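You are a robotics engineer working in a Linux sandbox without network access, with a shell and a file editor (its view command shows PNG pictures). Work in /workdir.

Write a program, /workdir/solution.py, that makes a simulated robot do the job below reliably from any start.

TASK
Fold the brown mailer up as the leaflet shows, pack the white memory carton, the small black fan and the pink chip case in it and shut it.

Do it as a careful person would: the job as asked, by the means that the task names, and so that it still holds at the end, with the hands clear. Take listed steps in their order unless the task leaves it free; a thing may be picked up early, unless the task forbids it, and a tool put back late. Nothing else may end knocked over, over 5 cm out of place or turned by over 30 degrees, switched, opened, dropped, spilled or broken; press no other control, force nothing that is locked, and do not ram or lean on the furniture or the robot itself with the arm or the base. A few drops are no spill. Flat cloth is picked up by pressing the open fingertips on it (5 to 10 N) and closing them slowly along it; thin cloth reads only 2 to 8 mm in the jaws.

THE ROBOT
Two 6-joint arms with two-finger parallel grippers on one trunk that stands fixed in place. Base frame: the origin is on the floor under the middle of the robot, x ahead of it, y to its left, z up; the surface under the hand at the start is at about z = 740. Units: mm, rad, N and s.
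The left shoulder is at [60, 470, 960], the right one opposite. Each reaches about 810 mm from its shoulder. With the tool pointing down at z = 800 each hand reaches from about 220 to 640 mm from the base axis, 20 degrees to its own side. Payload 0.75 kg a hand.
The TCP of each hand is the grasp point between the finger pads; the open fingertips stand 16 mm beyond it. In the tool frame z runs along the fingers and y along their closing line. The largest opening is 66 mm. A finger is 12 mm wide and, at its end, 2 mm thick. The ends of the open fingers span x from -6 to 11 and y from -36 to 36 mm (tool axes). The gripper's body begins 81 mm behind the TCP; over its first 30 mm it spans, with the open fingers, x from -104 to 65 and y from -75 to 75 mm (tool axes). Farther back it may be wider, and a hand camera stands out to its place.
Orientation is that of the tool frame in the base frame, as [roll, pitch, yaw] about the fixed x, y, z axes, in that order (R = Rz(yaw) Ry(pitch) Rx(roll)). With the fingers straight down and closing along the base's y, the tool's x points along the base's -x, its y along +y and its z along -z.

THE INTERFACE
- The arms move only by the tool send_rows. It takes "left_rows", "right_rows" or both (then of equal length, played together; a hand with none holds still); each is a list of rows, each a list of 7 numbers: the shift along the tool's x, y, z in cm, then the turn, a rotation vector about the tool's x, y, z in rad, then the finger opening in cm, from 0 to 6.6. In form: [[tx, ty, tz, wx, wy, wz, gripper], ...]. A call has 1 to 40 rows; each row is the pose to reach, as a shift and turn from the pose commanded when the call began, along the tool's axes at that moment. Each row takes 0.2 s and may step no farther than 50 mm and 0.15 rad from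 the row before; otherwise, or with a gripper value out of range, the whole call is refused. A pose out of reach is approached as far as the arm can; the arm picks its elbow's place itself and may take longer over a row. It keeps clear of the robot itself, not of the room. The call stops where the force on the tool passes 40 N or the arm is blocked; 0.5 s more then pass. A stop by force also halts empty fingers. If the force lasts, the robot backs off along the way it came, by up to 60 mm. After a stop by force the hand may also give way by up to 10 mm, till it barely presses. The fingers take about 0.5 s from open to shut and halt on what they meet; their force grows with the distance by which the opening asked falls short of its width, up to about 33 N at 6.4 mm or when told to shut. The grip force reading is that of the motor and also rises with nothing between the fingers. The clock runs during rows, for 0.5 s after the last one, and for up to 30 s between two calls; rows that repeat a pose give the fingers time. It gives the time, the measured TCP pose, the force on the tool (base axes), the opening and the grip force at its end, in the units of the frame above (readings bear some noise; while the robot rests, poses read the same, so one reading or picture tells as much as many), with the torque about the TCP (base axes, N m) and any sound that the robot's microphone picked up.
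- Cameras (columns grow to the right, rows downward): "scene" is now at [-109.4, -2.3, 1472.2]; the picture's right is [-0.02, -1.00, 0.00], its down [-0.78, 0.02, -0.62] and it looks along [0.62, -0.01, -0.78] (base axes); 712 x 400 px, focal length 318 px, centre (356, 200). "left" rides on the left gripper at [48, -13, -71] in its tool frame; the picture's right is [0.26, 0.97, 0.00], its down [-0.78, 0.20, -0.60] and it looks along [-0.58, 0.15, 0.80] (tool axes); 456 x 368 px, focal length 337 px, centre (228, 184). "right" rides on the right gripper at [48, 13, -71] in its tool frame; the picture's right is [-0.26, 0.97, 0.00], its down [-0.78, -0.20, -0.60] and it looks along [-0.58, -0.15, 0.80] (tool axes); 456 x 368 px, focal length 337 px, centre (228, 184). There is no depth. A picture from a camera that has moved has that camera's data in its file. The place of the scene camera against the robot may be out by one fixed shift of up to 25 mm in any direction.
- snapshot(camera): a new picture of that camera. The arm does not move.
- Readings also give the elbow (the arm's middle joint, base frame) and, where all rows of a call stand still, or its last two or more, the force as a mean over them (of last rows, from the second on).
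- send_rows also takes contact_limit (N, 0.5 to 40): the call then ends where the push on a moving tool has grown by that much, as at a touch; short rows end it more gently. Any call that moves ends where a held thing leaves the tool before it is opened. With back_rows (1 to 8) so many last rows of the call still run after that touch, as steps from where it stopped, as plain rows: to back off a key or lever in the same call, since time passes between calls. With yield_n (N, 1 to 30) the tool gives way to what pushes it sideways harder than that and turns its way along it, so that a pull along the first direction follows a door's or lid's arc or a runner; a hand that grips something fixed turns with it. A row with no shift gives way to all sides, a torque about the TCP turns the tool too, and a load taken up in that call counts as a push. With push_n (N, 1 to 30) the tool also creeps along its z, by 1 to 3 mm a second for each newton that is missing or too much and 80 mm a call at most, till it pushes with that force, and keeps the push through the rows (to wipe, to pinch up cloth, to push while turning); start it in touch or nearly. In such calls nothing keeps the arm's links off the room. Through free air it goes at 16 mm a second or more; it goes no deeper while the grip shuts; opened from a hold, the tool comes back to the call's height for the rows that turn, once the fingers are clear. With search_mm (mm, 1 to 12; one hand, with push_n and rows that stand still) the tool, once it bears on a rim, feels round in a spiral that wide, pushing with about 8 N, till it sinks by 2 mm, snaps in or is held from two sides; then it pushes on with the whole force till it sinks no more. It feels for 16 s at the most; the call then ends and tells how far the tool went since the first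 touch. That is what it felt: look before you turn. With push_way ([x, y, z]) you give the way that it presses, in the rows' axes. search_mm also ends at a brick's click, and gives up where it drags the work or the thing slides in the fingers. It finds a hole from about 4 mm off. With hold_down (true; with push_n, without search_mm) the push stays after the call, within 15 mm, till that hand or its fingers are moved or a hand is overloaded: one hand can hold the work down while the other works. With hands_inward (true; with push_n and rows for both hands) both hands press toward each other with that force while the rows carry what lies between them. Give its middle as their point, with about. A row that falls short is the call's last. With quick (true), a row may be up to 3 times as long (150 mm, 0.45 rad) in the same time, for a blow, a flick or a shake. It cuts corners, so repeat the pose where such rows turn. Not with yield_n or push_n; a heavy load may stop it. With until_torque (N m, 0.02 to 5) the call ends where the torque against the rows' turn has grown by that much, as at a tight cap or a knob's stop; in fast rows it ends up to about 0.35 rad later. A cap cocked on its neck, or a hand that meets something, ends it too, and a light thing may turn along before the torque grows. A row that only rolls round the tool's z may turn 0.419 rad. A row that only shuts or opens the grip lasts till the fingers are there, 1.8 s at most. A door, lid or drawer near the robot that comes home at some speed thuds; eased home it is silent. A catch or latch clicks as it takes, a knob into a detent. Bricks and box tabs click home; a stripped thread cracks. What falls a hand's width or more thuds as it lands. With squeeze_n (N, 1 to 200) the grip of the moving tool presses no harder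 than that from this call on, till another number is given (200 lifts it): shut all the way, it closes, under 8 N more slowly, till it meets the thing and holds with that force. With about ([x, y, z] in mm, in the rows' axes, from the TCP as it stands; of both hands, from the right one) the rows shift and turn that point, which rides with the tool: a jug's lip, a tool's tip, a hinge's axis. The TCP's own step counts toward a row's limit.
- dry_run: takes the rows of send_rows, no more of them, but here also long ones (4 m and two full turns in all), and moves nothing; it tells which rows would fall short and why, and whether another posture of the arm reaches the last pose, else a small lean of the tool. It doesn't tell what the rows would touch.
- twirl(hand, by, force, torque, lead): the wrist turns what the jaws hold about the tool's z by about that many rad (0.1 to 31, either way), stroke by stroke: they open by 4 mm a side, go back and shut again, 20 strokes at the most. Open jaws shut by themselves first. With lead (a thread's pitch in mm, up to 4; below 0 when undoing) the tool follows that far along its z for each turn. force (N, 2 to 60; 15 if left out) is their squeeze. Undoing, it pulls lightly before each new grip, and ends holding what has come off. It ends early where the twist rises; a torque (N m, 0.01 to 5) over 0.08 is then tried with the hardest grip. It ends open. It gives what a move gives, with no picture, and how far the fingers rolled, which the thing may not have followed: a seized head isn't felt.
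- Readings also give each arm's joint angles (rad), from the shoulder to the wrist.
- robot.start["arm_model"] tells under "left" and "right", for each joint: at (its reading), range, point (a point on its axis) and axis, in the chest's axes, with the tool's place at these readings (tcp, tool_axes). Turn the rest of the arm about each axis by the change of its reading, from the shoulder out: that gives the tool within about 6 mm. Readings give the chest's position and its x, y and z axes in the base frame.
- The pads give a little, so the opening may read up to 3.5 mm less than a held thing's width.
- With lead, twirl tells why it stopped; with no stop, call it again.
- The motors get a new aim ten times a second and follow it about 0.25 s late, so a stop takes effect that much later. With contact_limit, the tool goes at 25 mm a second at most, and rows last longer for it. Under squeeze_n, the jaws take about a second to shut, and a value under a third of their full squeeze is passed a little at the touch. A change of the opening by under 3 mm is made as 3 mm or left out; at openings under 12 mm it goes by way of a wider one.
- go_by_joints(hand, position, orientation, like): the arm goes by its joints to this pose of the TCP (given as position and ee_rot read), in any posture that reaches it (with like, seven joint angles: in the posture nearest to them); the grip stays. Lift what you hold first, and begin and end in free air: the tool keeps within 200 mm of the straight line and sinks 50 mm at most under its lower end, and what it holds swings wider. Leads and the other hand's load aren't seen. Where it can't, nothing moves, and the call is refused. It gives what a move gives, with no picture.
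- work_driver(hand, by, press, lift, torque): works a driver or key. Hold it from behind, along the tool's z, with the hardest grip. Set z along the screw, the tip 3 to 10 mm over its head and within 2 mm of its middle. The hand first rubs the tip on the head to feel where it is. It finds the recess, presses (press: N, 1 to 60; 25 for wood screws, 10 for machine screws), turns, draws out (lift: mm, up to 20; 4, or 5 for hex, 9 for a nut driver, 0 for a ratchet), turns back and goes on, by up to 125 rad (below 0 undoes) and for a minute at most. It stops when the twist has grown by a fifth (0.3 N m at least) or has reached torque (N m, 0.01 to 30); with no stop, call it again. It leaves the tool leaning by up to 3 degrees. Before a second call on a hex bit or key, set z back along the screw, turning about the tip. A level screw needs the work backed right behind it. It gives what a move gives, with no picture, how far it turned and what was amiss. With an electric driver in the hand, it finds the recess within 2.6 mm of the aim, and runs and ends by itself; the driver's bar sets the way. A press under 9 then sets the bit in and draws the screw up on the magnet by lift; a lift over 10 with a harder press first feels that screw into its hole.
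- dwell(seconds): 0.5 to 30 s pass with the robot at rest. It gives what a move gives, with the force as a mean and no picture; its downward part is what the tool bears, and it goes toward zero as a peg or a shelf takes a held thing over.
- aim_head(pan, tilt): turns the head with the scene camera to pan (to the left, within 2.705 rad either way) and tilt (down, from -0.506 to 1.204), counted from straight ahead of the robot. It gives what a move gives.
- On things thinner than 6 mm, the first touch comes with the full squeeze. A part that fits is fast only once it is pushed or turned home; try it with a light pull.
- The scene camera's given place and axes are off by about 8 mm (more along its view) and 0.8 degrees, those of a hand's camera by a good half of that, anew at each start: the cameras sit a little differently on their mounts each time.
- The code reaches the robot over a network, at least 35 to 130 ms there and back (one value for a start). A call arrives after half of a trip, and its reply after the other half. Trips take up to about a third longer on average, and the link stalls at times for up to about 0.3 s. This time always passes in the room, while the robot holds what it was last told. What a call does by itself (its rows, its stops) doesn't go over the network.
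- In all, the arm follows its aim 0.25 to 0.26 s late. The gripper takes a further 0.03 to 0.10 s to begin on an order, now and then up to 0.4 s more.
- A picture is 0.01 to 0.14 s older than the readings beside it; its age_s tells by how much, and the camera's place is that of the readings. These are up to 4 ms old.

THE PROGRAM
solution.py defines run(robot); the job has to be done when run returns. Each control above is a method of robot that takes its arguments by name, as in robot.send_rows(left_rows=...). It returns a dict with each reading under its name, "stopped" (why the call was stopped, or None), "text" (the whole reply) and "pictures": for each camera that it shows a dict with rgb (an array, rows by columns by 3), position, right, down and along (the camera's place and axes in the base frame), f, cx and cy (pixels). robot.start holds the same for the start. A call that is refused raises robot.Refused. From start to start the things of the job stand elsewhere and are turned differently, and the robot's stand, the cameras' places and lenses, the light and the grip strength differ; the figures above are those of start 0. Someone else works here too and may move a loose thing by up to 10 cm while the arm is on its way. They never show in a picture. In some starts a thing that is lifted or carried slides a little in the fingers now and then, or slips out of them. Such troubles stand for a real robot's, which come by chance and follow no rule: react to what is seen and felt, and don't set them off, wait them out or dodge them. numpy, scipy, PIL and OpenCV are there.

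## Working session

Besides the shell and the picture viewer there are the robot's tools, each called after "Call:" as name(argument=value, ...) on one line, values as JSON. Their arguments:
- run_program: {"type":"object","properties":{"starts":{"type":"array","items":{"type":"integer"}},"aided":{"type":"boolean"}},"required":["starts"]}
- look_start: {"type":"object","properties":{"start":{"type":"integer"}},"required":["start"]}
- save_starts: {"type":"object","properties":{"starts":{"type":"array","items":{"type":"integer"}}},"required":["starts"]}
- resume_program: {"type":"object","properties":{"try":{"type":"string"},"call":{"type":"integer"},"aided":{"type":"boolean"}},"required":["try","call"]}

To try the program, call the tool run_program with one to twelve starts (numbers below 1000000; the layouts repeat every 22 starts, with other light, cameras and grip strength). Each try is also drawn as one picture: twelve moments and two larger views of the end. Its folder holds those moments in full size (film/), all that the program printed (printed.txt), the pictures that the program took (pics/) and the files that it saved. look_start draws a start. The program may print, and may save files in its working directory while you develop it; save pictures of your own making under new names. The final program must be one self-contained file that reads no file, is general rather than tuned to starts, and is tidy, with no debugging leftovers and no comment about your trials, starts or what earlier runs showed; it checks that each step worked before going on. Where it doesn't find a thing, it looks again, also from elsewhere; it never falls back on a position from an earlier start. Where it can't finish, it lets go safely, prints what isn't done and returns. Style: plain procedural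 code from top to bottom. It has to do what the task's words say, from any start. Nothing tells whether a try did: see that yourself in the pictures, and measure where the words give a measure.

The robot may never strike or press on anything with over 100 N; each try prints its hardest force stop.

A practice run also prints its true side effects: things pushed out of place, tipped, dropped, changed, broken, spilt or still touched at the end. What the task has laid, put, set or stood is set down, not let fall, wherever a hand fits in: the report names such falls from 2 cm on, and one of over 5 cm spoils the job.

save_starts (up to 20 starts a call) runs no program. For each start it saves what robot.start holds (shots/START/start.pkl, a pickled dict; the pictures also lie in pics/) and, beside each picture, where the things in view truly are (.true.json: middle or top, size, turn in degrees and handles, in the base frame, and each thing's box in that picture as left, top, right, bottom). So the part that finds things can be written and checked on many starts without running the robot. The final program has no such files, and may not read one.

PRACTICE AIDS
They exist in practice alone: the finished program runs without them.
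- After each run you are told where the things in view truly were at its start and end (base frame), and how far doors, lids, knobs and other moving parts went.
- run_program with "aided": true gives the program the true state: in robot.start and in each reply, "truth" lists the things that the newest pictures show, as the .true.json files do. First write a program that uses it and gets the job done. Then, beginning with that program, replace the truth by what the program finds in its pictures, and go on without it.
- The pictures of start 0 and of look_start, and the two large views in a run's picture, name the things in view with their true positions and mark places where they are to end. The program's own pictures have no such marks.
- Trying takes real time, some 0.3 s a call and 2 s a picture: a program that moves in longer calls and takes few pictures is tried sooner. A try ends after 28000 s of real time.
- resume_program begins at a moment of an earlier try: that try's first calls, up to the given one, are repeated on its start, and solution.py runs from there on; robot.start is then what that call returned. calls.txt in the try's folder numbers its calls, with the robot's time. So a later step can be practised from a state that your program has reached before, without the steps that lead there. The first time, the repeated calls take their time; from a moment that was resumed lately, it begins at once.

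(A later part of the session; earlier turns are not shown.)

```bash
cd /workdir; wc -l src/*.py; ls dev tmp | head -120
```

```text
  361 src/a_core.py
   49 src/b_mailer.py
  268 src/c_see.py
  172 src/d_look.py
  376 src/e_fold.py
  203 src/f_pack.py
  180 src/g_shut.py
 1609 total
dev:
cal.py
cal2.py
dbg.py
e1.py
e10.py
e11.py
e12.py
e13.py
e14.py
e15.py
e16.py
e17.py
e18.py
e19.py
e2.py
e20.py
e21.py
e22.py
e23.py
e24.py
e25.py
e26.py
e27.py
e28.py
e3.py
e4.py
e5.py
e6.py
e7.py
e8.py
e9.py
env.py
fake.py
fakeall.sh
fitlead.py
fitout.py
geo.py
h2.py
ident.py
ident2.py
lib0.py
lib1.py
looks.py
mk.py
mont.py
p1.py
p2.py
p3.py
rect.py
s0.py
show.py
stop1.py
tt.py
vis0.py

tmp:
a.png
b.png
c.py
cal.py
ed.py
edges.py
f1.txt
f2.txt
fit.pkl
fr.pkl
fr.py
fr2.py
fr3.py
fr4.py
fr5.py
g1.py
g10.py
g2.py
g3.py
g4.py
g5.py
g6.py
g7.py
g8.py
g9.py
gripper.png
ident.pkl
k.py
lay.py
looks_left.pkl
looks_right.pkl
m0.png
m12.png
m18.png
m6.png
p.py
p1.py
p2.py
q.py
q2.py
src_1925
src_2045
src_2230
t.py
t1.py
t2.py
t3.py
t4.py
t5.py
t6.py
t7.py
tf.py
top.py
tt1.txt
v.py
v2.py
v3.py
v4.py
v5.py
v6.py
v7.py
```

```bash
cd /workdir; cat src/a_core.py
```

```text
"""Fold the brown mailer, pack the carton, the fan and the chip case in it, and shut it."""
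import re
from contextlib import suppress

import cv2
import numpy as np
from scipy.ndimage import map_coordinates
from scipy.optimize import least_squares
from scipy.spatial.transform import Rotation

HANDS = ('left', 'right')
SIDES = {'left': 1, 'right': -1}
TABLE = 740.
X, Y, Z = np.eye(3)
DOWN = np.diag([-1., 1, -1])
TIP = np.array([3., 0, 16])
JOINTS = [0, 1, 3, 4, 5, 6]
STIFFNESS = np.array([125., 260, 230, 42, 60, 17])

ARM = {}
NOW = {}


class GiveUp(Exception):
    """A step cannot be done."""


def attempts(trouble, count=3):
    """Count the tries at a step, and give up when they are spent."""
    yield from range(count)
    raise GiveUp(trouble)


# ---------------------------------------------------------------- poses

def unit(v):
    return np.asarray(v, float) / np.linalg.norm(v)


def spin(vector):
    return cv2.Rodrigues(np.asarray(vector, float))[0]


def turn(axis, degrees):
    return spin(unit(axis) * np.radians(degrees))


def turn_vector(R):
    return Rotation.from_matrix(R).as_rotvec()


def pose(R, p):
    M = np.eye(4)
    M[:3, :3], M[:3, 3] = R, p
    return M


def inverse(M):
    return pose(M[:3, :3].T, -M[:3, :3].T @ M[:3, 3])


def apply(M, points):
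    return np.asarray(points, float) @ M[:3, :3].T + M[:3, 3]


def squared_up(R):
    U, _, V = np.linalg.svd(R)
    return U @ V


def camera_pose(shot):
    return pose(squared_up(np.array([shot['right'], shot['down'], shot['along']]).T), shot['position'])


def heading(M):
    return np.degrees(np.arctan2(M[1, 0], M[0, 0]))


def wrapped(degrees):
    return (degrees + 180) % 360 - 180


def lean(azimuth, tilt, yaw):
    """Fingers down and closing along the y axis turned by yaw, then tilted to point toward the azimuth."""
    return turn(turn(Z, azimuth)[:, 1], -tilt) @ turn(Z, yaw) @ DOWN


def at(R, p, point=TIP):
    """The tool pose that puts a point of the tool at p."""
    return pose(R, np.asarray(p, float) - R @ np.asarray(point, float))


# ---------------------------------------------------------------- kinematics

def chain(hand, q):
    arm, A, points, axes = ARM[hand], np.eye(4), [], []
    for point, axis, angle in zip(arm['points'], arm['axes'], q - arm['zero']):
        points.append(A[:3, :3] @ point + A[:3, 3])
        axes.append(A[:3, :3] @ axis)
        R = spin(axis * angle)
        A = A @ pose(R, point - R @ point)
    return A @ arm['tool'], np.array(points), np.array(axes)


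def forward(hand, q):
    return chain(hand, q)[0]


def jacobian(hand, q):
    M, points, axes = chain(hand, q)
    return M, np.vstack([np.cross(axes, M[:3, 3] - points).T, axes.T])


def solve(hand, goal, q, margin=.03, calm=0.):
    """Joint angles near q for a pose, and how far they miss it (mm). Calm keeps a straight wrist from spinning."""
    low, high = ARM[hand]['range'].T
    start, stay = q, np.array([0, 0, 0, calm, 0, calm]) ** 2
    for _ in range(40):
        M, J = jacobian(hand, q)
        J[3:] *= 50
        error = np.r_[goal[:3, 3] - M[:3, 3], 50 * turn_vector(goal[:3, :3] @ M[:3, :3].T)]
        stiff, pull = J.T @ J + np.diag(stay + 4), J.T @ error + stay * (start - q)
        step = np.linalg.solve(stiff, pull)
        stuck = np.where(step < 0, q <= low + margin, q >= high - margin)
        if stuck.any():
            step = np.linalg.solve(stiff + np.diag(1e12 * stuck), pull)
        if np.abs(step).max() < 3e-5:
            break
        q = np.clip(q + step * min(1, .3 / np.abs(step).max()), low + margin, high - margin)
    return q, np.linalg.norm(error)


def joints(hand):
    return ARM[hand]['q'] + ARM[hand]['offset']


def tool(hand):
    return forward(hand, joints(hand))


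def aimed(hand):
    return forward(hand, ARM[hand]['aim'])


def tip(hand, point=TIP):
    return apply(tool(hand), point)


# ---------------------------------------------------------------- moving

def take_readings(reply):
    NOW.update(reply=reply, clicks=NOW.get('clicks', 0) + reply.get('text', '').count('click'))
    for hand in HANDS:
        arm = ARM[hand]
        arm['read'] = pose(Rotation.from_euler('xyz', reply[hand + '_ee_rot']).as_matrix(), reply[hand + '_position'])
        arm['q'] = solve(hand, arm['read'], np.array(reply[hand + '_joint angles'])[JOINTS], -.1)[0]
        arm['width'] = reply[hand + '_gripper_width']
        if reply.get('stopped'):
            # A stop leaves both arms commanded to rest where they are.
            arm.update(command=forward(hand, arm['q'] - .8 * sag_and_friction(hand, arm['q'])[0]), adrift=True)


def connect(robot, start):
    NOW.update(robot=robot, angles=dict.fromkeys(CREASES, 0.))
    for hand in HANDS:
        model = start['arm_model'][hand]
        chest = np.array(start['chest position']).round(-1)
        ARM[hand] = dict(
            zero=np.array(model['at'])[JOINTS], range=np.array(model['range'])[JOINTS],
            points=np.array(model['point'])[JOINTS] + chest, axes=[unit(model['axis'][j]) for j in JOINTS],
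            tool=pose(squared_up(np.array(model['tool_axes']).T), np.array(model['tcp']) + chest),
            offset=np.zeros(6), bias=np.zeros(6), way=np.zeros(6), grip=66., adrift=True)
    take_readings(start)
    for hand, arm in ARM.items():
        arm.update(command=arm['read'], aim=arm['q'], mount=inverse(arm['read']) @ camera_pose(start['pictures'][hand]))


def sag_and_friction(hand, q):
    """How far the joints hang below their command, and how far they trail it when moving."""
    lever = -jacobian(hand, q)[1][2] / 1000
    return (np.radians([0, .38 + 1.43 * lever[1] + .51 * q[1], 1.36 * lever[2] - .07, 1.69 * lever[3] - .05, 0, 0]),
            np.radians([.17, .57 + .85 * lever[1] + .22 * q[1], .4, .08 + abs(lever[3]), .23, .18]))


def lead(hand, q, way, push):
    """How far the command must lead the joints against their sag, their friction and a force at the fingertips."""
    sag, friction = sag_and_friction(hand, q)
    M, J = jacobian(hand, q)
    torque = J.T @ np.r_[push, np.cross(M[:3, :3] @ TIP, push)] / 1000
    return friction * way - sag + ARM[hand]['bias'] + torque / STIFFNESS


def between(A, B, share):
    R = A[:3, :3] @ spin(turn_vector(A[:3, :3].T @ B[:3, :3]) * share)
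    return at(R, apply(A, TIP) * (1 - share) + apply(B, TIP) * share)


def steps_between(A, B, step):
    far = np.linalg.norm(apply(A, TIP) - apply(B, TIP)) / step
    return int(max(far, np.linalg.norm(turn_vector(A[:3, :3].T @ B[:3, :3])) / min(.135, step / 120))) + 1


def send(commands, resumes=2, **options):
    """Play lists of commanded poses, 40 rows at a time; False if the robot stopped early."""
    for first in range(0, max(map(len, commands.values())), 40):
        rows = {}
        for hand, poses in commands.items():
            back = inverse(ARM[hand]['command'])
            rows[hand + '_rows'] = [
                [*map(float, (back @ M)[:3, 3] / 10), *map(float, turn_vector((back @ M)[:3, :3])),
                 float(ARM[hand]['grip'] / 10)] for M in poses[first:first + 40]]
        reply = NOW['robot'].send_rows(**rows, **options)
        for hand, poses in commands.items():
            ARM[hand]['command'] = poses[first:first + 40][-1]
            ARM[hand]['adrift'] |= 'short by' in reply['text']
        take_readings(reply)
        if reply['stopped']:
            row = re.search(r'row (\d+).*left the tool', reply['stopped'])
            if row and resumes and all(ARM[hand]['grip'] for hand in commands):
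                # Open fingers hold nothing: they only lost touch with the card.
                rest = {hand: poses[first + int(row[1]):] or poses[-1:] for hand, poses in commands.items()}
                return send(in_small_steps(rest, 15), resumes - 1, **options)
            for hand in commands:
                ARM[hand]['aim'] = joints(hand)
            return False
    return True


def anchor(hand):
    """Rows count from the robot's own commanded pose: make it the one kept here. Needs free air."""
    arm = ARM[hand]
    with suppress(NOW['robot'].Refused):
        reply = NOW['robot'].go_by_joints(
            hand=hand, position=arm['command'][:3, 3].tolist(), like=list(NOW['reply'][hand + '_joint angles']),
            orientation=Rotation.from_matrix(arm['command'][:3, :3]).as_euler('xyz').tolist())
        arm['adrift'] = False
        take_readings(reply)


def in_small_steps(commands, step=45.):
    """Put rows between commanded poses that lie too far apart for one row."""
    hands = list(commands)
    result = {hand: [] for hand in hands}
    last = {hand: ARM[hand]['command'] for hand in hands}
    for row in zip(*commands.values()):
        count = 1 + int(max(max(np.linalg.norm(M[:3, 3] - last[hand][:3, 3]) / step,
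                                np.linalg.norm(turn_vector(M[:3, :3] @ last[hand][:3, :3].T)) / .14)
                            for hand, M in zip(hands, row)))
        for hand, M in zip(hands, row):
            result[hand] += [between(last[hand], M, (i + 1) / count) for i in range(count)]
            last[hand] = M
    return result


def travel(paths, step=25., push=None, rest=1, **options):
    """Lead the true tools of one or both hands through equally many poses, on from their last aims."""
    poses = {hand: [aimed(hand)] for hand in paths}
    for goals in zip(*paths.values()):
        count = max(steps_between(poses[hand][-1], goal, step) for hand, goal in zip(paths, goals))
        for hand, goal in zip(paths, goals):
            poses[hand] += [between(poses[hand][-1], goal, (i + 1) / count) for i in range(count)]
    commands = {}
    for hand in paths:
        arm, commands[hand] = ARM[hand], []
        q = arm['aim']
        force = np.asarray((push or {}).get(hand, np.zeros(3)), float)
        for goal in poses[hand][1:]:
            last, (q, miss) = q, solve(hand, goal, q, calm=6)
            if miss > 12:
                raise GiveUp('a place is out of reach of the %s hand' % hand)
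            arm['way'] = np.clip(arm['way'] + (q - last) / np.radians(.12), -1, 1)
            commands[hand].append(forward(hand, q - arm['offset'] + lead(hand, q, arm['way'], force)))
        commands[hand] += commands[hand][-1:] * rest
        arm['aim'] = q
    return send(in_small_steps(commands, min(45., 1.6 * step)), **options)


def move(hand, path, grip=None, push=None, **options):
    if grip is not None:
        ARM[hand]['grip'] = grip
    return travel({hand: path if isinstance(path, list) else [path]},
                  push=None if push is None else {hand: push}, **options)


def place(hand, path, tolerance=1., tries=4, **options):
    """Move through free air and correct until the fingertips are at the last pose."""
    goal = path[-1] if isinstance(path, list) else path
    move(hand, path, **options)
    for _ in range(tries):
        if np.linalg.norm(tip(hand) - apply(goal, TIP)) < tolerance:
            break
        arm = ARM[hand]
        arm['bias'] = np.clip(arm['bias'] + .5 * (arm['aim'] - joints(hand)), -.015, .015)
        arm['aim'] = joints(hand)
        move(hand, goal, rest=0)
    return np.linalg.norm(tip(hand) - apply(goal, TIP))


def posture_for(hand, path):
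    """The joint angles at the first pose from which the arm follows the whole path best, and its miss (mm)."""
    low, high = ARM[hand]['range'].T
    poses = [between(A, B, share) for A, B in zip(path, path[1:]) for share in np.linspace(0, 1, steps_between(A, B, 30) + 1)[1:]]
    seeds = [solve(hand, path[0], np.r_[.8, .5, 1.4, 0, 1.2, roll])[0] for roll in (-2.2, -.7, .7, 2.2)]
    seeds += [q * [1, 1, 1, 1, -1, 1] - np.pi * np.sign(q) * [0, 0, 0, 1, 0, 1] for q in seeds]
    found = []
    for seed in seeds:
        first, miss = solve(hand, path[0], seed)
        if any(np.abs(first - other).max() < .05 for _, _, other in found):
            continue
        q, room = first, min(1, *(first - low), *(high - first))
        for goal in poses:
            q, error = solve(hand, goal, q, calm=6)
            miss, room = max(miss, error), min(room, *(q - low), *(high - q))
        miss += 50 * max(0, .12 - room)
        found.append((max(miss, 2) / 2 - room + min(.6, max(0, -1.5 * first[4])), miss, first))
    _, miss, first = min(found, key=lambda entry: entry[0])
    return first, miss


def swing(hand, goal, ahead=(), grip=None, **options):
    """Go by the joints through free air, into the posture that suits the poses ahead."""
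    arm = ARM[hand]
    q, miss = posture_for(hand, [goal, *ahead])
    if miss > 12:
        raise GiveUp('a place is out of reach of the %s hand' % hand)
    if np.abs(q - arm['aim']).max() < .03 and grip in (None, arm['grip']):
        return
    arm['bias'] = np.zeros(6)
    count = int(np.abs((q - arm['aim']) / [.07, .07, .09, .12, .12, .12]).max()) + 1
    path = [forward(hand, arm['aim'] + (q - arm['aim']) * (i + 1) / count) for i in range(count)]
    if move(hand, path, grip, step=40, **options) and (arm['adrift'] or np.linalg.norm(tip(hand) - apply(path[-1], TIP)) > 10):
        anchor(hand)


def set_grip(hand, width, rest=1, **options):
    ARM[hand]['grip'] = width
    return send({hand: [ARM[hand]['command']] * rest}, **options)


def wait(seconds):
    take_readings(NOW['robot'].dwell(seconds=seconds))


def raised(M, height):
    return pose(np.eye(3), height * Z) @ M


def lift(hand, height, **options):
    return move(hand, raised(aimed(hand), height), **options)


def backed(M, distance):
    """A tool pose drawn back along the fingers."""
    return M @ pose(np.eye(3), -Z * distance)


def unload(hand):
    """Take the push off a fingertip that rests on something, so that it is about to rise."""
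    arm, q = ARM[hand], joints(hand)
    arm['way'] = np.clip(np.linalg.solve(jacobian(hand, q)[1], np.r_[Z, 0, 0, 0]) / np.radians(.03), -1, 1)
    send(in_small_steps({hand: [forward(hand, arm['q'] + lead(hand, q, arm['way'], np.zeros(3)))]}))
```

```bash
cd /workdir; cat src/e_fold.py
```

```text
# ---------------------------------------------------------------- handling the mailer

def on_box(R, p, point=TIP):
    """The tool pose that puts a point of the tool at p, with R and p given in the mailer's frame."""
    return NOW['box'] @ at(R, p, point)


def on_panel(panel, point, angles):
    return apply(folded(angles)[panel], point)


def on_lid(back, lid, r, v):
    return on_panel('lid', [121.9 + r, v, CARD / 2], dict(back=back, lid=lid))


def fingertip(side, width):
    return np.array([3., side * width / 2, 16])


def low_finger(R, width):
    return fingertip(-np.sign(R[2, 1]), width)


def press(hand, R, p, force, grip, point=TIP):
    p = np.asarray(p, float)
    swing(hand, on_box(R, p + 65 * Z, point), [on_box(R, p, point)], grip=grip, squeeze_n=200)
    place(hand, on_box(R, p + 9 * Z, point), tolerance=1.5)
    move(hand, on_box(R, p, point), step=6, push=-force * Z)
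    ARM[hand]['way'] = np.zeros(6)
    move(hand, aimed(hand), push=-force * Z, rest=0)


def hold_down(hand, u, v, force, grip, least_tilt=30, bound_for=None):
    """Press on the flat card, leaning the hand as its reach asks, here and where the mailer is bound for."""
    reach = max((apply(box, [u, v, 0])[:2] - ARM[hand]['points'][0][:2]
                 for box in (NOW['box'], bound_for) if box is not None), key=np.linalg.norm)
    azimuth = np.degrees(np.arctan2(reach[1], reach[0])) - heading(NOW['box'])
    tilt = np.clip((np.linalg.norm(reach) - 550) / 3.5, least_tilt, 45)
    press(hand, lean(azimuth, tilt, azimuth), [u, v, CARD + tilt / 9], force, grip)


def leave(hand, *shifts, **options):
    """Move a hand by shifts given in the mailer's frame, one after the other."""
    start = aimed(hand)
    move(hand, [pose(np.eye(3), NOW['box'][:3, :3] @ shift) @ start for shift in np.cumsum(shifts, 0)], **options)


def carry(hand, x, y, yaw, force=0, **leeway):
    """Slide the mailer by the part that a hand holds."""
    goal = spot(x, y, yaw, **leeway)
    move(hand, goal @ inverse(NOW['box']) @ aimed(hand), step=15, push=-force * Z)
    NOW['box'] = goal


def holds(hand, thinnest=1., thickest=5.):
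    return thinnest < ARM[hand]['width'] < thickest


# ---------------------------------------------------------------- the front and back walls

def drag(goal, side, least_tilt):
    """Slide the mailer with a finger of each hand pressed on its flat side flaps."""
    for attempt in attempts('the mailer does not slide into place', 6):
        rest = inverse(NOW['box']) @ goal
        if np.linalg.norm(rest[:2, 3]) < 8 + 2 * attempt and abs(heading(rest)) < 3.5 + attempt:
            return
        for hand in HANDS:
            v = side * SIDES[hand]
            ahead = side < 150 and apply(NOW['box'], [35, v, 0])[0] < max(300, NOW['edge'] + 25)
            hold_down(hand, 88 if ahead else 35, v, 10, 0, least_tilt, goal)
        stages = [NOW['box'] @ pose(turn(Z, heading(rest) * share), rest[:3, 3] * share) for share in (.25, .5, .75, 1)]
        paths = {hand: [at(aimed(hand)[:3, :3], apply(box @ inverse(NOW['box']) @ aimed(hand), TIP)) for box in stages]
                 for hand in HANDS}
        travel(paths, step=8, push={hand: 5 * unit((paths[hand][-1] - aimed(hand))[:3, 3] + Z) - 10 * Z for hand in HANDS})
        travel({hand: [raised(backed(tool(hand), 40), 30)] for hand in HANDS})
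        NOW['box'] = goal
        look()


def crack_lid():
    """Close a fingertip on the edge of the left wing and lift it until the lid's crease gives."""
    R = lean(199, 4, 109)
    press('left', R, [225.5, 114.6, -3], 2, 66, low_finger(R, 66))
    set_grip('left', 36, rest=3, squeeze_n=12)
    arc = ((0, 86, 5), (1, 86, 8), (4, 83, 13), (10, 82, 17), (18, 84, 21), (26, 84, 25), (34, 84, 25), (42, 85, 25), (50, 86, 25))
    move('left', [on_box(lean(199, tilt, 109), on_lid(0, lid, r, np.interp(lid, [15, 45], [107, 110])) - Z, low_finger(R, 32))
                  for lid, r, tilt in arc], grip=32, step=4, rest=0)
    lift('left', 35)
    look('right', lid=16, back=0)


def stand_lid_up():
    """Push the raised wing's edge up with one finger, slide along to the lid and pinch it."""
    contact = low_finger(lean(199, 22, 109), 50) - 16 * Z
    path = [on_box(lean(np.interp(a, [20, 80], [199, 180]), np.interp(a, [40, 90], [22, 0]), np.interp(a, [20, 80], [109, 90])),
                   on_lid(0, a, np.interp(a, [10, 30], [96, 94]), 113), contact)
            for a in np.linspace(np.clip(angle('lid'), 11, 80), 91, 17)]
    outside = pose(np.eye(3), NOW['box'][:3, :3] @ [16, 2, -1.5]) @ path[0]
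    swing('left', raised(outside, 65), path, grip=50, squeeze_n=200)
    place('left', outside, tolerance=2)
    move('left', path, step=10, rest=0)
    R = lean(0, 0, 90)
    move('left', [on_box(R, on_lid(0, 91, 94, 48), contact), on_box(R, [122, 48, 96])], step=15)
    set_grip('left', 0, rest=2)
    NOW['angles'].update(back=3, lid=86)


def pinch_standing_lid():
    grip = on_box(lean(180, 90 - angle('back') - angle('lid'), 90), on_lid(angle('back'), angle('lid'), 86, 48))
    swing('left', backed(grip, 115), [grip], grip=50, squeeze_n=200)
    place('left', grip, tolerance=3)
    set_grip('left', 0, rest=2)


def take_lid():
    for _ in attempts('the lid does not come up', 12):
        if angle('back') + angle('lid') > 65:
            pinch_standing_lid()
        else:
            drag(spot(max(285, NOW['edge'] + 20), 140, -3, (10, 5, 0, -5, -10), (0, -10, -20), left=[294, 135, 266]), 122, 0)
            hold_down('right', 62, -34, 15, 66, 41)
            if angle('lid') < 6:
                crack_lid()
            if angle('lid') >= 6:
                stand_lid_up()
            leave('right', [0, 0, 15], [-50, -80, 60])
        if holds('left'):
            return
        leave('left', [0, 0, 0], [0, 120, 20], grip=66)
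        look(lid=angle('lid') / 2, back=angle('back'))


def crease_front():
    """With the front wall pressed flat, lift the base by the lid: that breaks the front crease."""
    def lifted(a):
        return on_box(lean(180, np.interp(a, [0, 60], [0, 8]), 90),
                      [-59 + np.interp(a, [0, 60], [0, 12]), 48, 89] + 178 * turn(Y, -a)[:, 0])
    carry('left', max(396, NOW['edge'] + 130), 160, -15, turns=(0, -5, -10), right=[-97, -190, 145], left=[122, 48, 296])
    look('left', back=3, lid=86)
    hold_down('right', -80, -52, 14, 0)
    move('left', [lifted(a) for a in range(8, 65, 8)], step=12)
    wait(5)
    leave('right', [0, 0, 10], [-30, -40, 58])
    move('left', [lifted(a) for a in (48, 32, 16, 0)], step=15)
    look('left', front=32, back=3, lid=86)


def lid_grip(back):
    """The left hand's pose, pinching the lid, that holds the back wall at an angle."""
    upright = np.interp(back, [10, 60, 110, 130, 160], [90, 78, 78, 85, 105])
    lag = np.interp(back, [10, 80, 105, 130], [0, 11, 11, 6])
    return on_box(lean(180, 90 - upright + lag, 90), on_lid(back, upright - back, 86, 48))


def raise_back():
    carry('left', 368, 160, -8, turns=(0, -5, -10), right=[-37, -180, 145], left=[165, 48, 327])
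    look('left', back=angle('back'), lid=angle('lid'))
    hold_down('right', -20, -45, 17, 66)
    forward_push = NOW['box'][:3, :3] @ [-3, 0, 0]
    move('left', [lid_grip(a) for a in (*range(5, 96, 15), 104) if a > angle('back') - 5], step=12, push=forward_push)
    for force in (6, 10, 14, 18):
        move('left', lid_grip(122), step=12, push=forward_push - force * Z, rest=2)
        if NOW['reply']['left_force'][2] > 8:
            break
    leave('right', [0, -5, 20], [-20, -70, 60], [-30, -50, 50])
    move('left', lid_grip(135), step=10, push=-force * Z)
    look('left', back=132, lid=-52)


def overfold_back():
    """Card springs back by two fifths, so the wall goes far past upright and stays there a while."""
    move('left', [lid_grip(a) for a in (135, 145)], step=10, push=-6 * Z)
    for back in (152, 157, 161, 163, 163, 164, 164, 165, 165):
        move('left', lid_grip(back), step=10, push=-(back - 150.) * Z)
        wait(5)
        if tip('left')[2] < apply(lid_grip(156), TIP)[2] or NOW['reply']['left_force'][2] > 23.5:
            break
    wait(6)
    move('left', [lid_grip(a) for a in (150, 135, 120)] + [on_box(lean(180, 12, 90), on_lid(100, -22, 86, 48))], step=15)
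    set_grip('left', 66, rest=2)
    leave('left', [8, 30, 5], [0, 100, 5], [-60, 30, 10])
    look(back=90, lid=-24, left_back_ear=-35, right_back_ear=-35)


def front_grip(front, sideways=0, high=2):
    """The left hand's pose, pinching the front wall, that holds it at an angle."""
    return on_box(turn(Y, front - 90) @ lean(-90, sideways, -90),
                  on_panel('front', [-59 - 44, 55, CARD / 2], dict(front=front)) + high * Z)


def take_front():
    """Pinch the front wall's raised edge and turn the wall upright; the hand then leans out of the way."""
    def over(depth):
        edge = on_panel('front', [-122, 55, CARD / 2], NOW['angles'])
        return on_box(R, edge + (4 - .1 * depth) * turn(Y, -32)[:, 0] + depth * R[:, 2])
    for _ in attempts('the front wall does not stay in the fingers'):
        drag(spot(415, 140, -23, (0, -5, -10)), 200, 25)
        # Tilted straight away from its shoulder, the wrist would lock: the hand then leans aside a little.
        reach = np.array([-122, 55, 0]) - apply(inverse(NOW['box']), ARM['left']['points'][0])
        aside = np.interp(np.degrees(np.arctan2(reach[1], reach[0])), [-22, 3], [0, -14])
        R = turn(Y, -32) @ lean(-90, aside, -90)
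        raising = [front_grip(a, aside * share) for a, share in ((65, 1), (80, .7), (95, .3), (105, 0))]
        swing('left', over(-70), [over(19), *raising, front_grip(90, 33)], grip=44, squeeze_n=200)
        place('left', [over(-15), over(19)], tolerance=2)
        set_grip('left', 0, rest=2)
        lift('left', 24, step=8)
        if holds('left', 1, 8):
            break
        lift('left', 50, grip=44)
        look(front=angle('front'))
    move('left', raising, step=12)
    move('left', front_grip(90), step=15)
    move('left', [front_grip(90, sideways, 0) for sideways in (10, 20, 33)], step=15, push=-4 * Z)
    NOW['angles']['front'] = 88


def fold_walls():
    for _ in attempts('the front and back walls do not stay up', 5):
        if not holds('left'):
            take_lid()
        if angle('front') < 22:
            crease_front()
        if angle('front') >= 22 and holds('left'):
            raise_back()
        if angle('back') > 115 and holds('left'):
            overfold_back()
        if angle('back') > 78 and not holds('left'):
            break
    take_front()


# ---------------------------------------------------------------- the ears and the side walls

def behind_ear(side, wall, ear, high, out, gap):
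    """A point behind an ear that stands at an angle on its upright wall."""
    name = '%s %s ear' % (side, wall)
    return on_panel(name, [(59 + high) * (1 if wall == 'back' else -1), SIDES[side] * (95 + out), CARD / 2 - gap],
                    {wall: 88, name: ear})


def fold_front_ear(hand):
    R, end = (lean(-85, 28, -115), 153) if hand == 'left' else (lean(110, 33, 185), 164)

    def behind(ear, high=30, out=40, gap=10):
        return on_box(R, behind_ear(hand, 'front', ear, high, out, gap))
    swing(hand, behind(0, 90, 75, 22), [behind(0), behind(end)], grip=0, squeeze_n=200)
    place(hand, behind(0, gap=22), tolerance=3)
    move(hand, [behind(ear) for ear in (*range(0, 121, 20), 135, 150, end)], step=12)
    wait(8)
    move(hand, [behind(ear, gap=12) for ear in (140, 120, 100, 80, 60)] + [behind(60, 60, 90, 15)], step=20)


def fold_back_ear(hand):
    """The closed fingers go in under the wing, behind the ear, and sweep it round."""
    s = SIDES[hand]
    R = lean(-82 * s, 45, -150 * s)

    def behind(ear, gap=6, out=42):
        return on_box(lean(-s * np.interp(ear, [50, 150], [82, 72]), np.interp(ear, [50, 120], [45, 40]), -150 * s),
                      behind_ear(hand, 'back', ear, 20, out, gap))

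    def beside(u, v, z):
        return on_box(R, [u, s * v, z])
    way_in = [beside(118, 170, 36), beside(118, 122, 17)]
    sweep = [beside(95, 130, 17), beside(70, 137, 17)] + [behind(ear) for ear in (25, 50, 75, 100, 120, 135, 150, 156)]
    way_out = [behind(140, 12), behind(120, 12, 38), behind(100, 12, 33), behind(80, 12, 33), beside(26, 190, 50), beside(10, 210, 100)]
    swing(hand, beside(60, 215, 70), way_in + sweep + way_out, grip=0)
    place(hand, way_in, tolerance=3)
    move(hand, sweep, step=12)
    wait(8)
    move(hand, way_out, step=20)


def raise_side(hand, holder, pivot):
    """The holder tips the mailer, a finger goes under the side flap, and lifts it against the ears."""
    s, held = SIDES[hand], aimed(holder)
    R = lean(-112 * s, 40, -22 * s)
    finger = low_finger(R, 66)

    def under(outer, out):
        return on_box(R, on_panel(hand + ' outer', [25, s * (98.25 + out), 0], {hand + ' outer': outer}), finger)

    def beside(v, z):
        return on_box(R, [25, s * v, z], finger)
    swing(hand, beside(265, 80), [under(0, 112), under(97, 100)], grip=66)
    tipping = turn(X, s * np.degrees(64 / (229 + pivot)))
    axis = np.array([0, -s * pivot, 0])
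    move(holder, NOW['box'] @ pose(tipping, axis - tipping @ axis) @ inverse(NOW['box']) @ held, step=10)
    place(hand, [beside(245, 36), beside(232, 24), beside(210, 15)], tolerance=3)
    move(holder, held, step=10, push=-10 * Z)
    move(hand, [under(a, np.interp(a, [7, 40, 90], [113, 110, 100])) for a in (14, 20, 28, 36, 48, 60, 75, 90, 97)], step=12)
    wait(3)
    move(hand, [under(a, 105) for a in (75, 55, 35)] + [under(35, 150), beside(280, 140)], step=20)


def right_back_wall(hand):
    """Pull the back wall upright by its ear, which would else stand in the way of the rolled flap."""
    R, v = lean(0, 20, 180), 95 * SIDES[hand]
    swing(hand, on_box(R, [-5, v, 140]), [on_box(R, [18, v, 20])], grip=40, squeeze_n=200)
    place(hand, [on_box(R, [12, v, 76]), on_box(R, [28, v, 32])], tolerance=2, tries=2)
    set_grip(hand, 0, rest=3)
    set_grip(hand, 0, squeeze_n=6)
    move(hand, on_box(R, [19, v, 22]), step=4, push=-4 * Z, rest=3)
    set_grip(hand, 40, rest=2, squeeze_n=200)
    move(hand, on_box(R, [-5, v, 140]))


def roll_side(hand):
    """One finger rolls the flap over the ears, both squeeze it, and a push down clicks its tabs home."""
    s, R = SIDES[hand], lean(0, 0, 180)

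    def inner_finger(v, z, width=66):
        return on_box(R, [0, s * v, z], fingertip(-s * np.sign(R[1, 1]), width))
    swing(hand, inner_finger(230, 120), [inner_finger(62, 28)], grip=66, squeeze_n=200)
    place(hand, inner_finger(215, 68), tolerance=3)
    move(hand, [inner_finger(*p) for p in ((180, 75), (150, 92), (120, 102), (100, 104), (80, 101), (62, 92), (54, 76), (52, 56))], step=12)
    for v, z, width in ((54, 50, 54), (58, 36, 46), (64, 24, 38), (72, 18, 30)):
        move(hand, inner_finger(v, z, width), grip=width, step=10, rest=2)
    move(hand, on_box(R, [0, s * 94, 23]), grip=0, step=3)
    set_grip(hand, 0, rest=3)
    for z in (17, 12):
        if NOW['clicks'] < 2:
            move(hand, on_box(R, [0, s * 94, z]), rest=3, step=4, push=-5 * Z, squeeze_n=6)
    move(hand, on_box(R, [0, s * 94, 23]), rest=3, squeeze_n=200)


def fold_ears(hand, holder):
    folds = {hand + ' front ear': fold_front_ear, hand + ' back ear': fold_back_ear}
    for attempt in attempts('the %s ears do not stay in' % hand, 4):
        for name, fold in folds.items():
            if angle(name) < 84:
                fold(hand)
        look(holder, **dict.fromkeys(folds, 92))
        if min(map(angle, folds)) >= 81 - 2 * attempt:
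            return


def raise_flap(hand, holder, pivot):
    for _ in attempts('the %s flap does not come up' % hand):
        raise_side(hand, holder, pivot)
        look(holder, **{hand + ' outer': 46})
        if angle(hand + ' outer') > 30:
            return


def lock_wall(hand, holder):
    """Roll a side flap in until both its tabs have clicked; the hand keeps its grip on the finished wall."""
    locked = {hand + ' outer': 90, hand + ' top': 82, hand + ' inner': 98, hand + ' front ear': 90, hand + ' back ear': 90}
    NOW['clicks'] = 0
    for _ in attempts('the %s wall does not lock' % hand, 4):
        roll_side(hand)
        if NOW['clicks'] >= 2 and holds(hand, 5, 12):
            NOW['angles'].update(locked)
            return
        set_grip(hand, 50, rest=2)
        lift(hand, 100)
        look(holder, **locked)


def fold_sides():
    carry('left', 402, 130, -22, 8, turns=(0, -3), right=[4, -167, 198])
    look('left', front=88)
    fold_ears('right', 'left')
    raise_flap('right', 'left', 229)
    carry('left', 355, 92, 0, 5, right=[-3, -81, 266])
    look('left')
    right_back_wall('right')
    lock_wall('right', 'left')
    set_grip('left', 24, rest=2)
    move('left', backed(aimed('left'), 75))
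    carry('right', 365, 105, -5, 5)
    look('right', front=87, back=88, lid=-12)
    fold_ears('left', 'right')
    raise_flap('left', 'right', 99)
    lock_wall('left', 'right')
```

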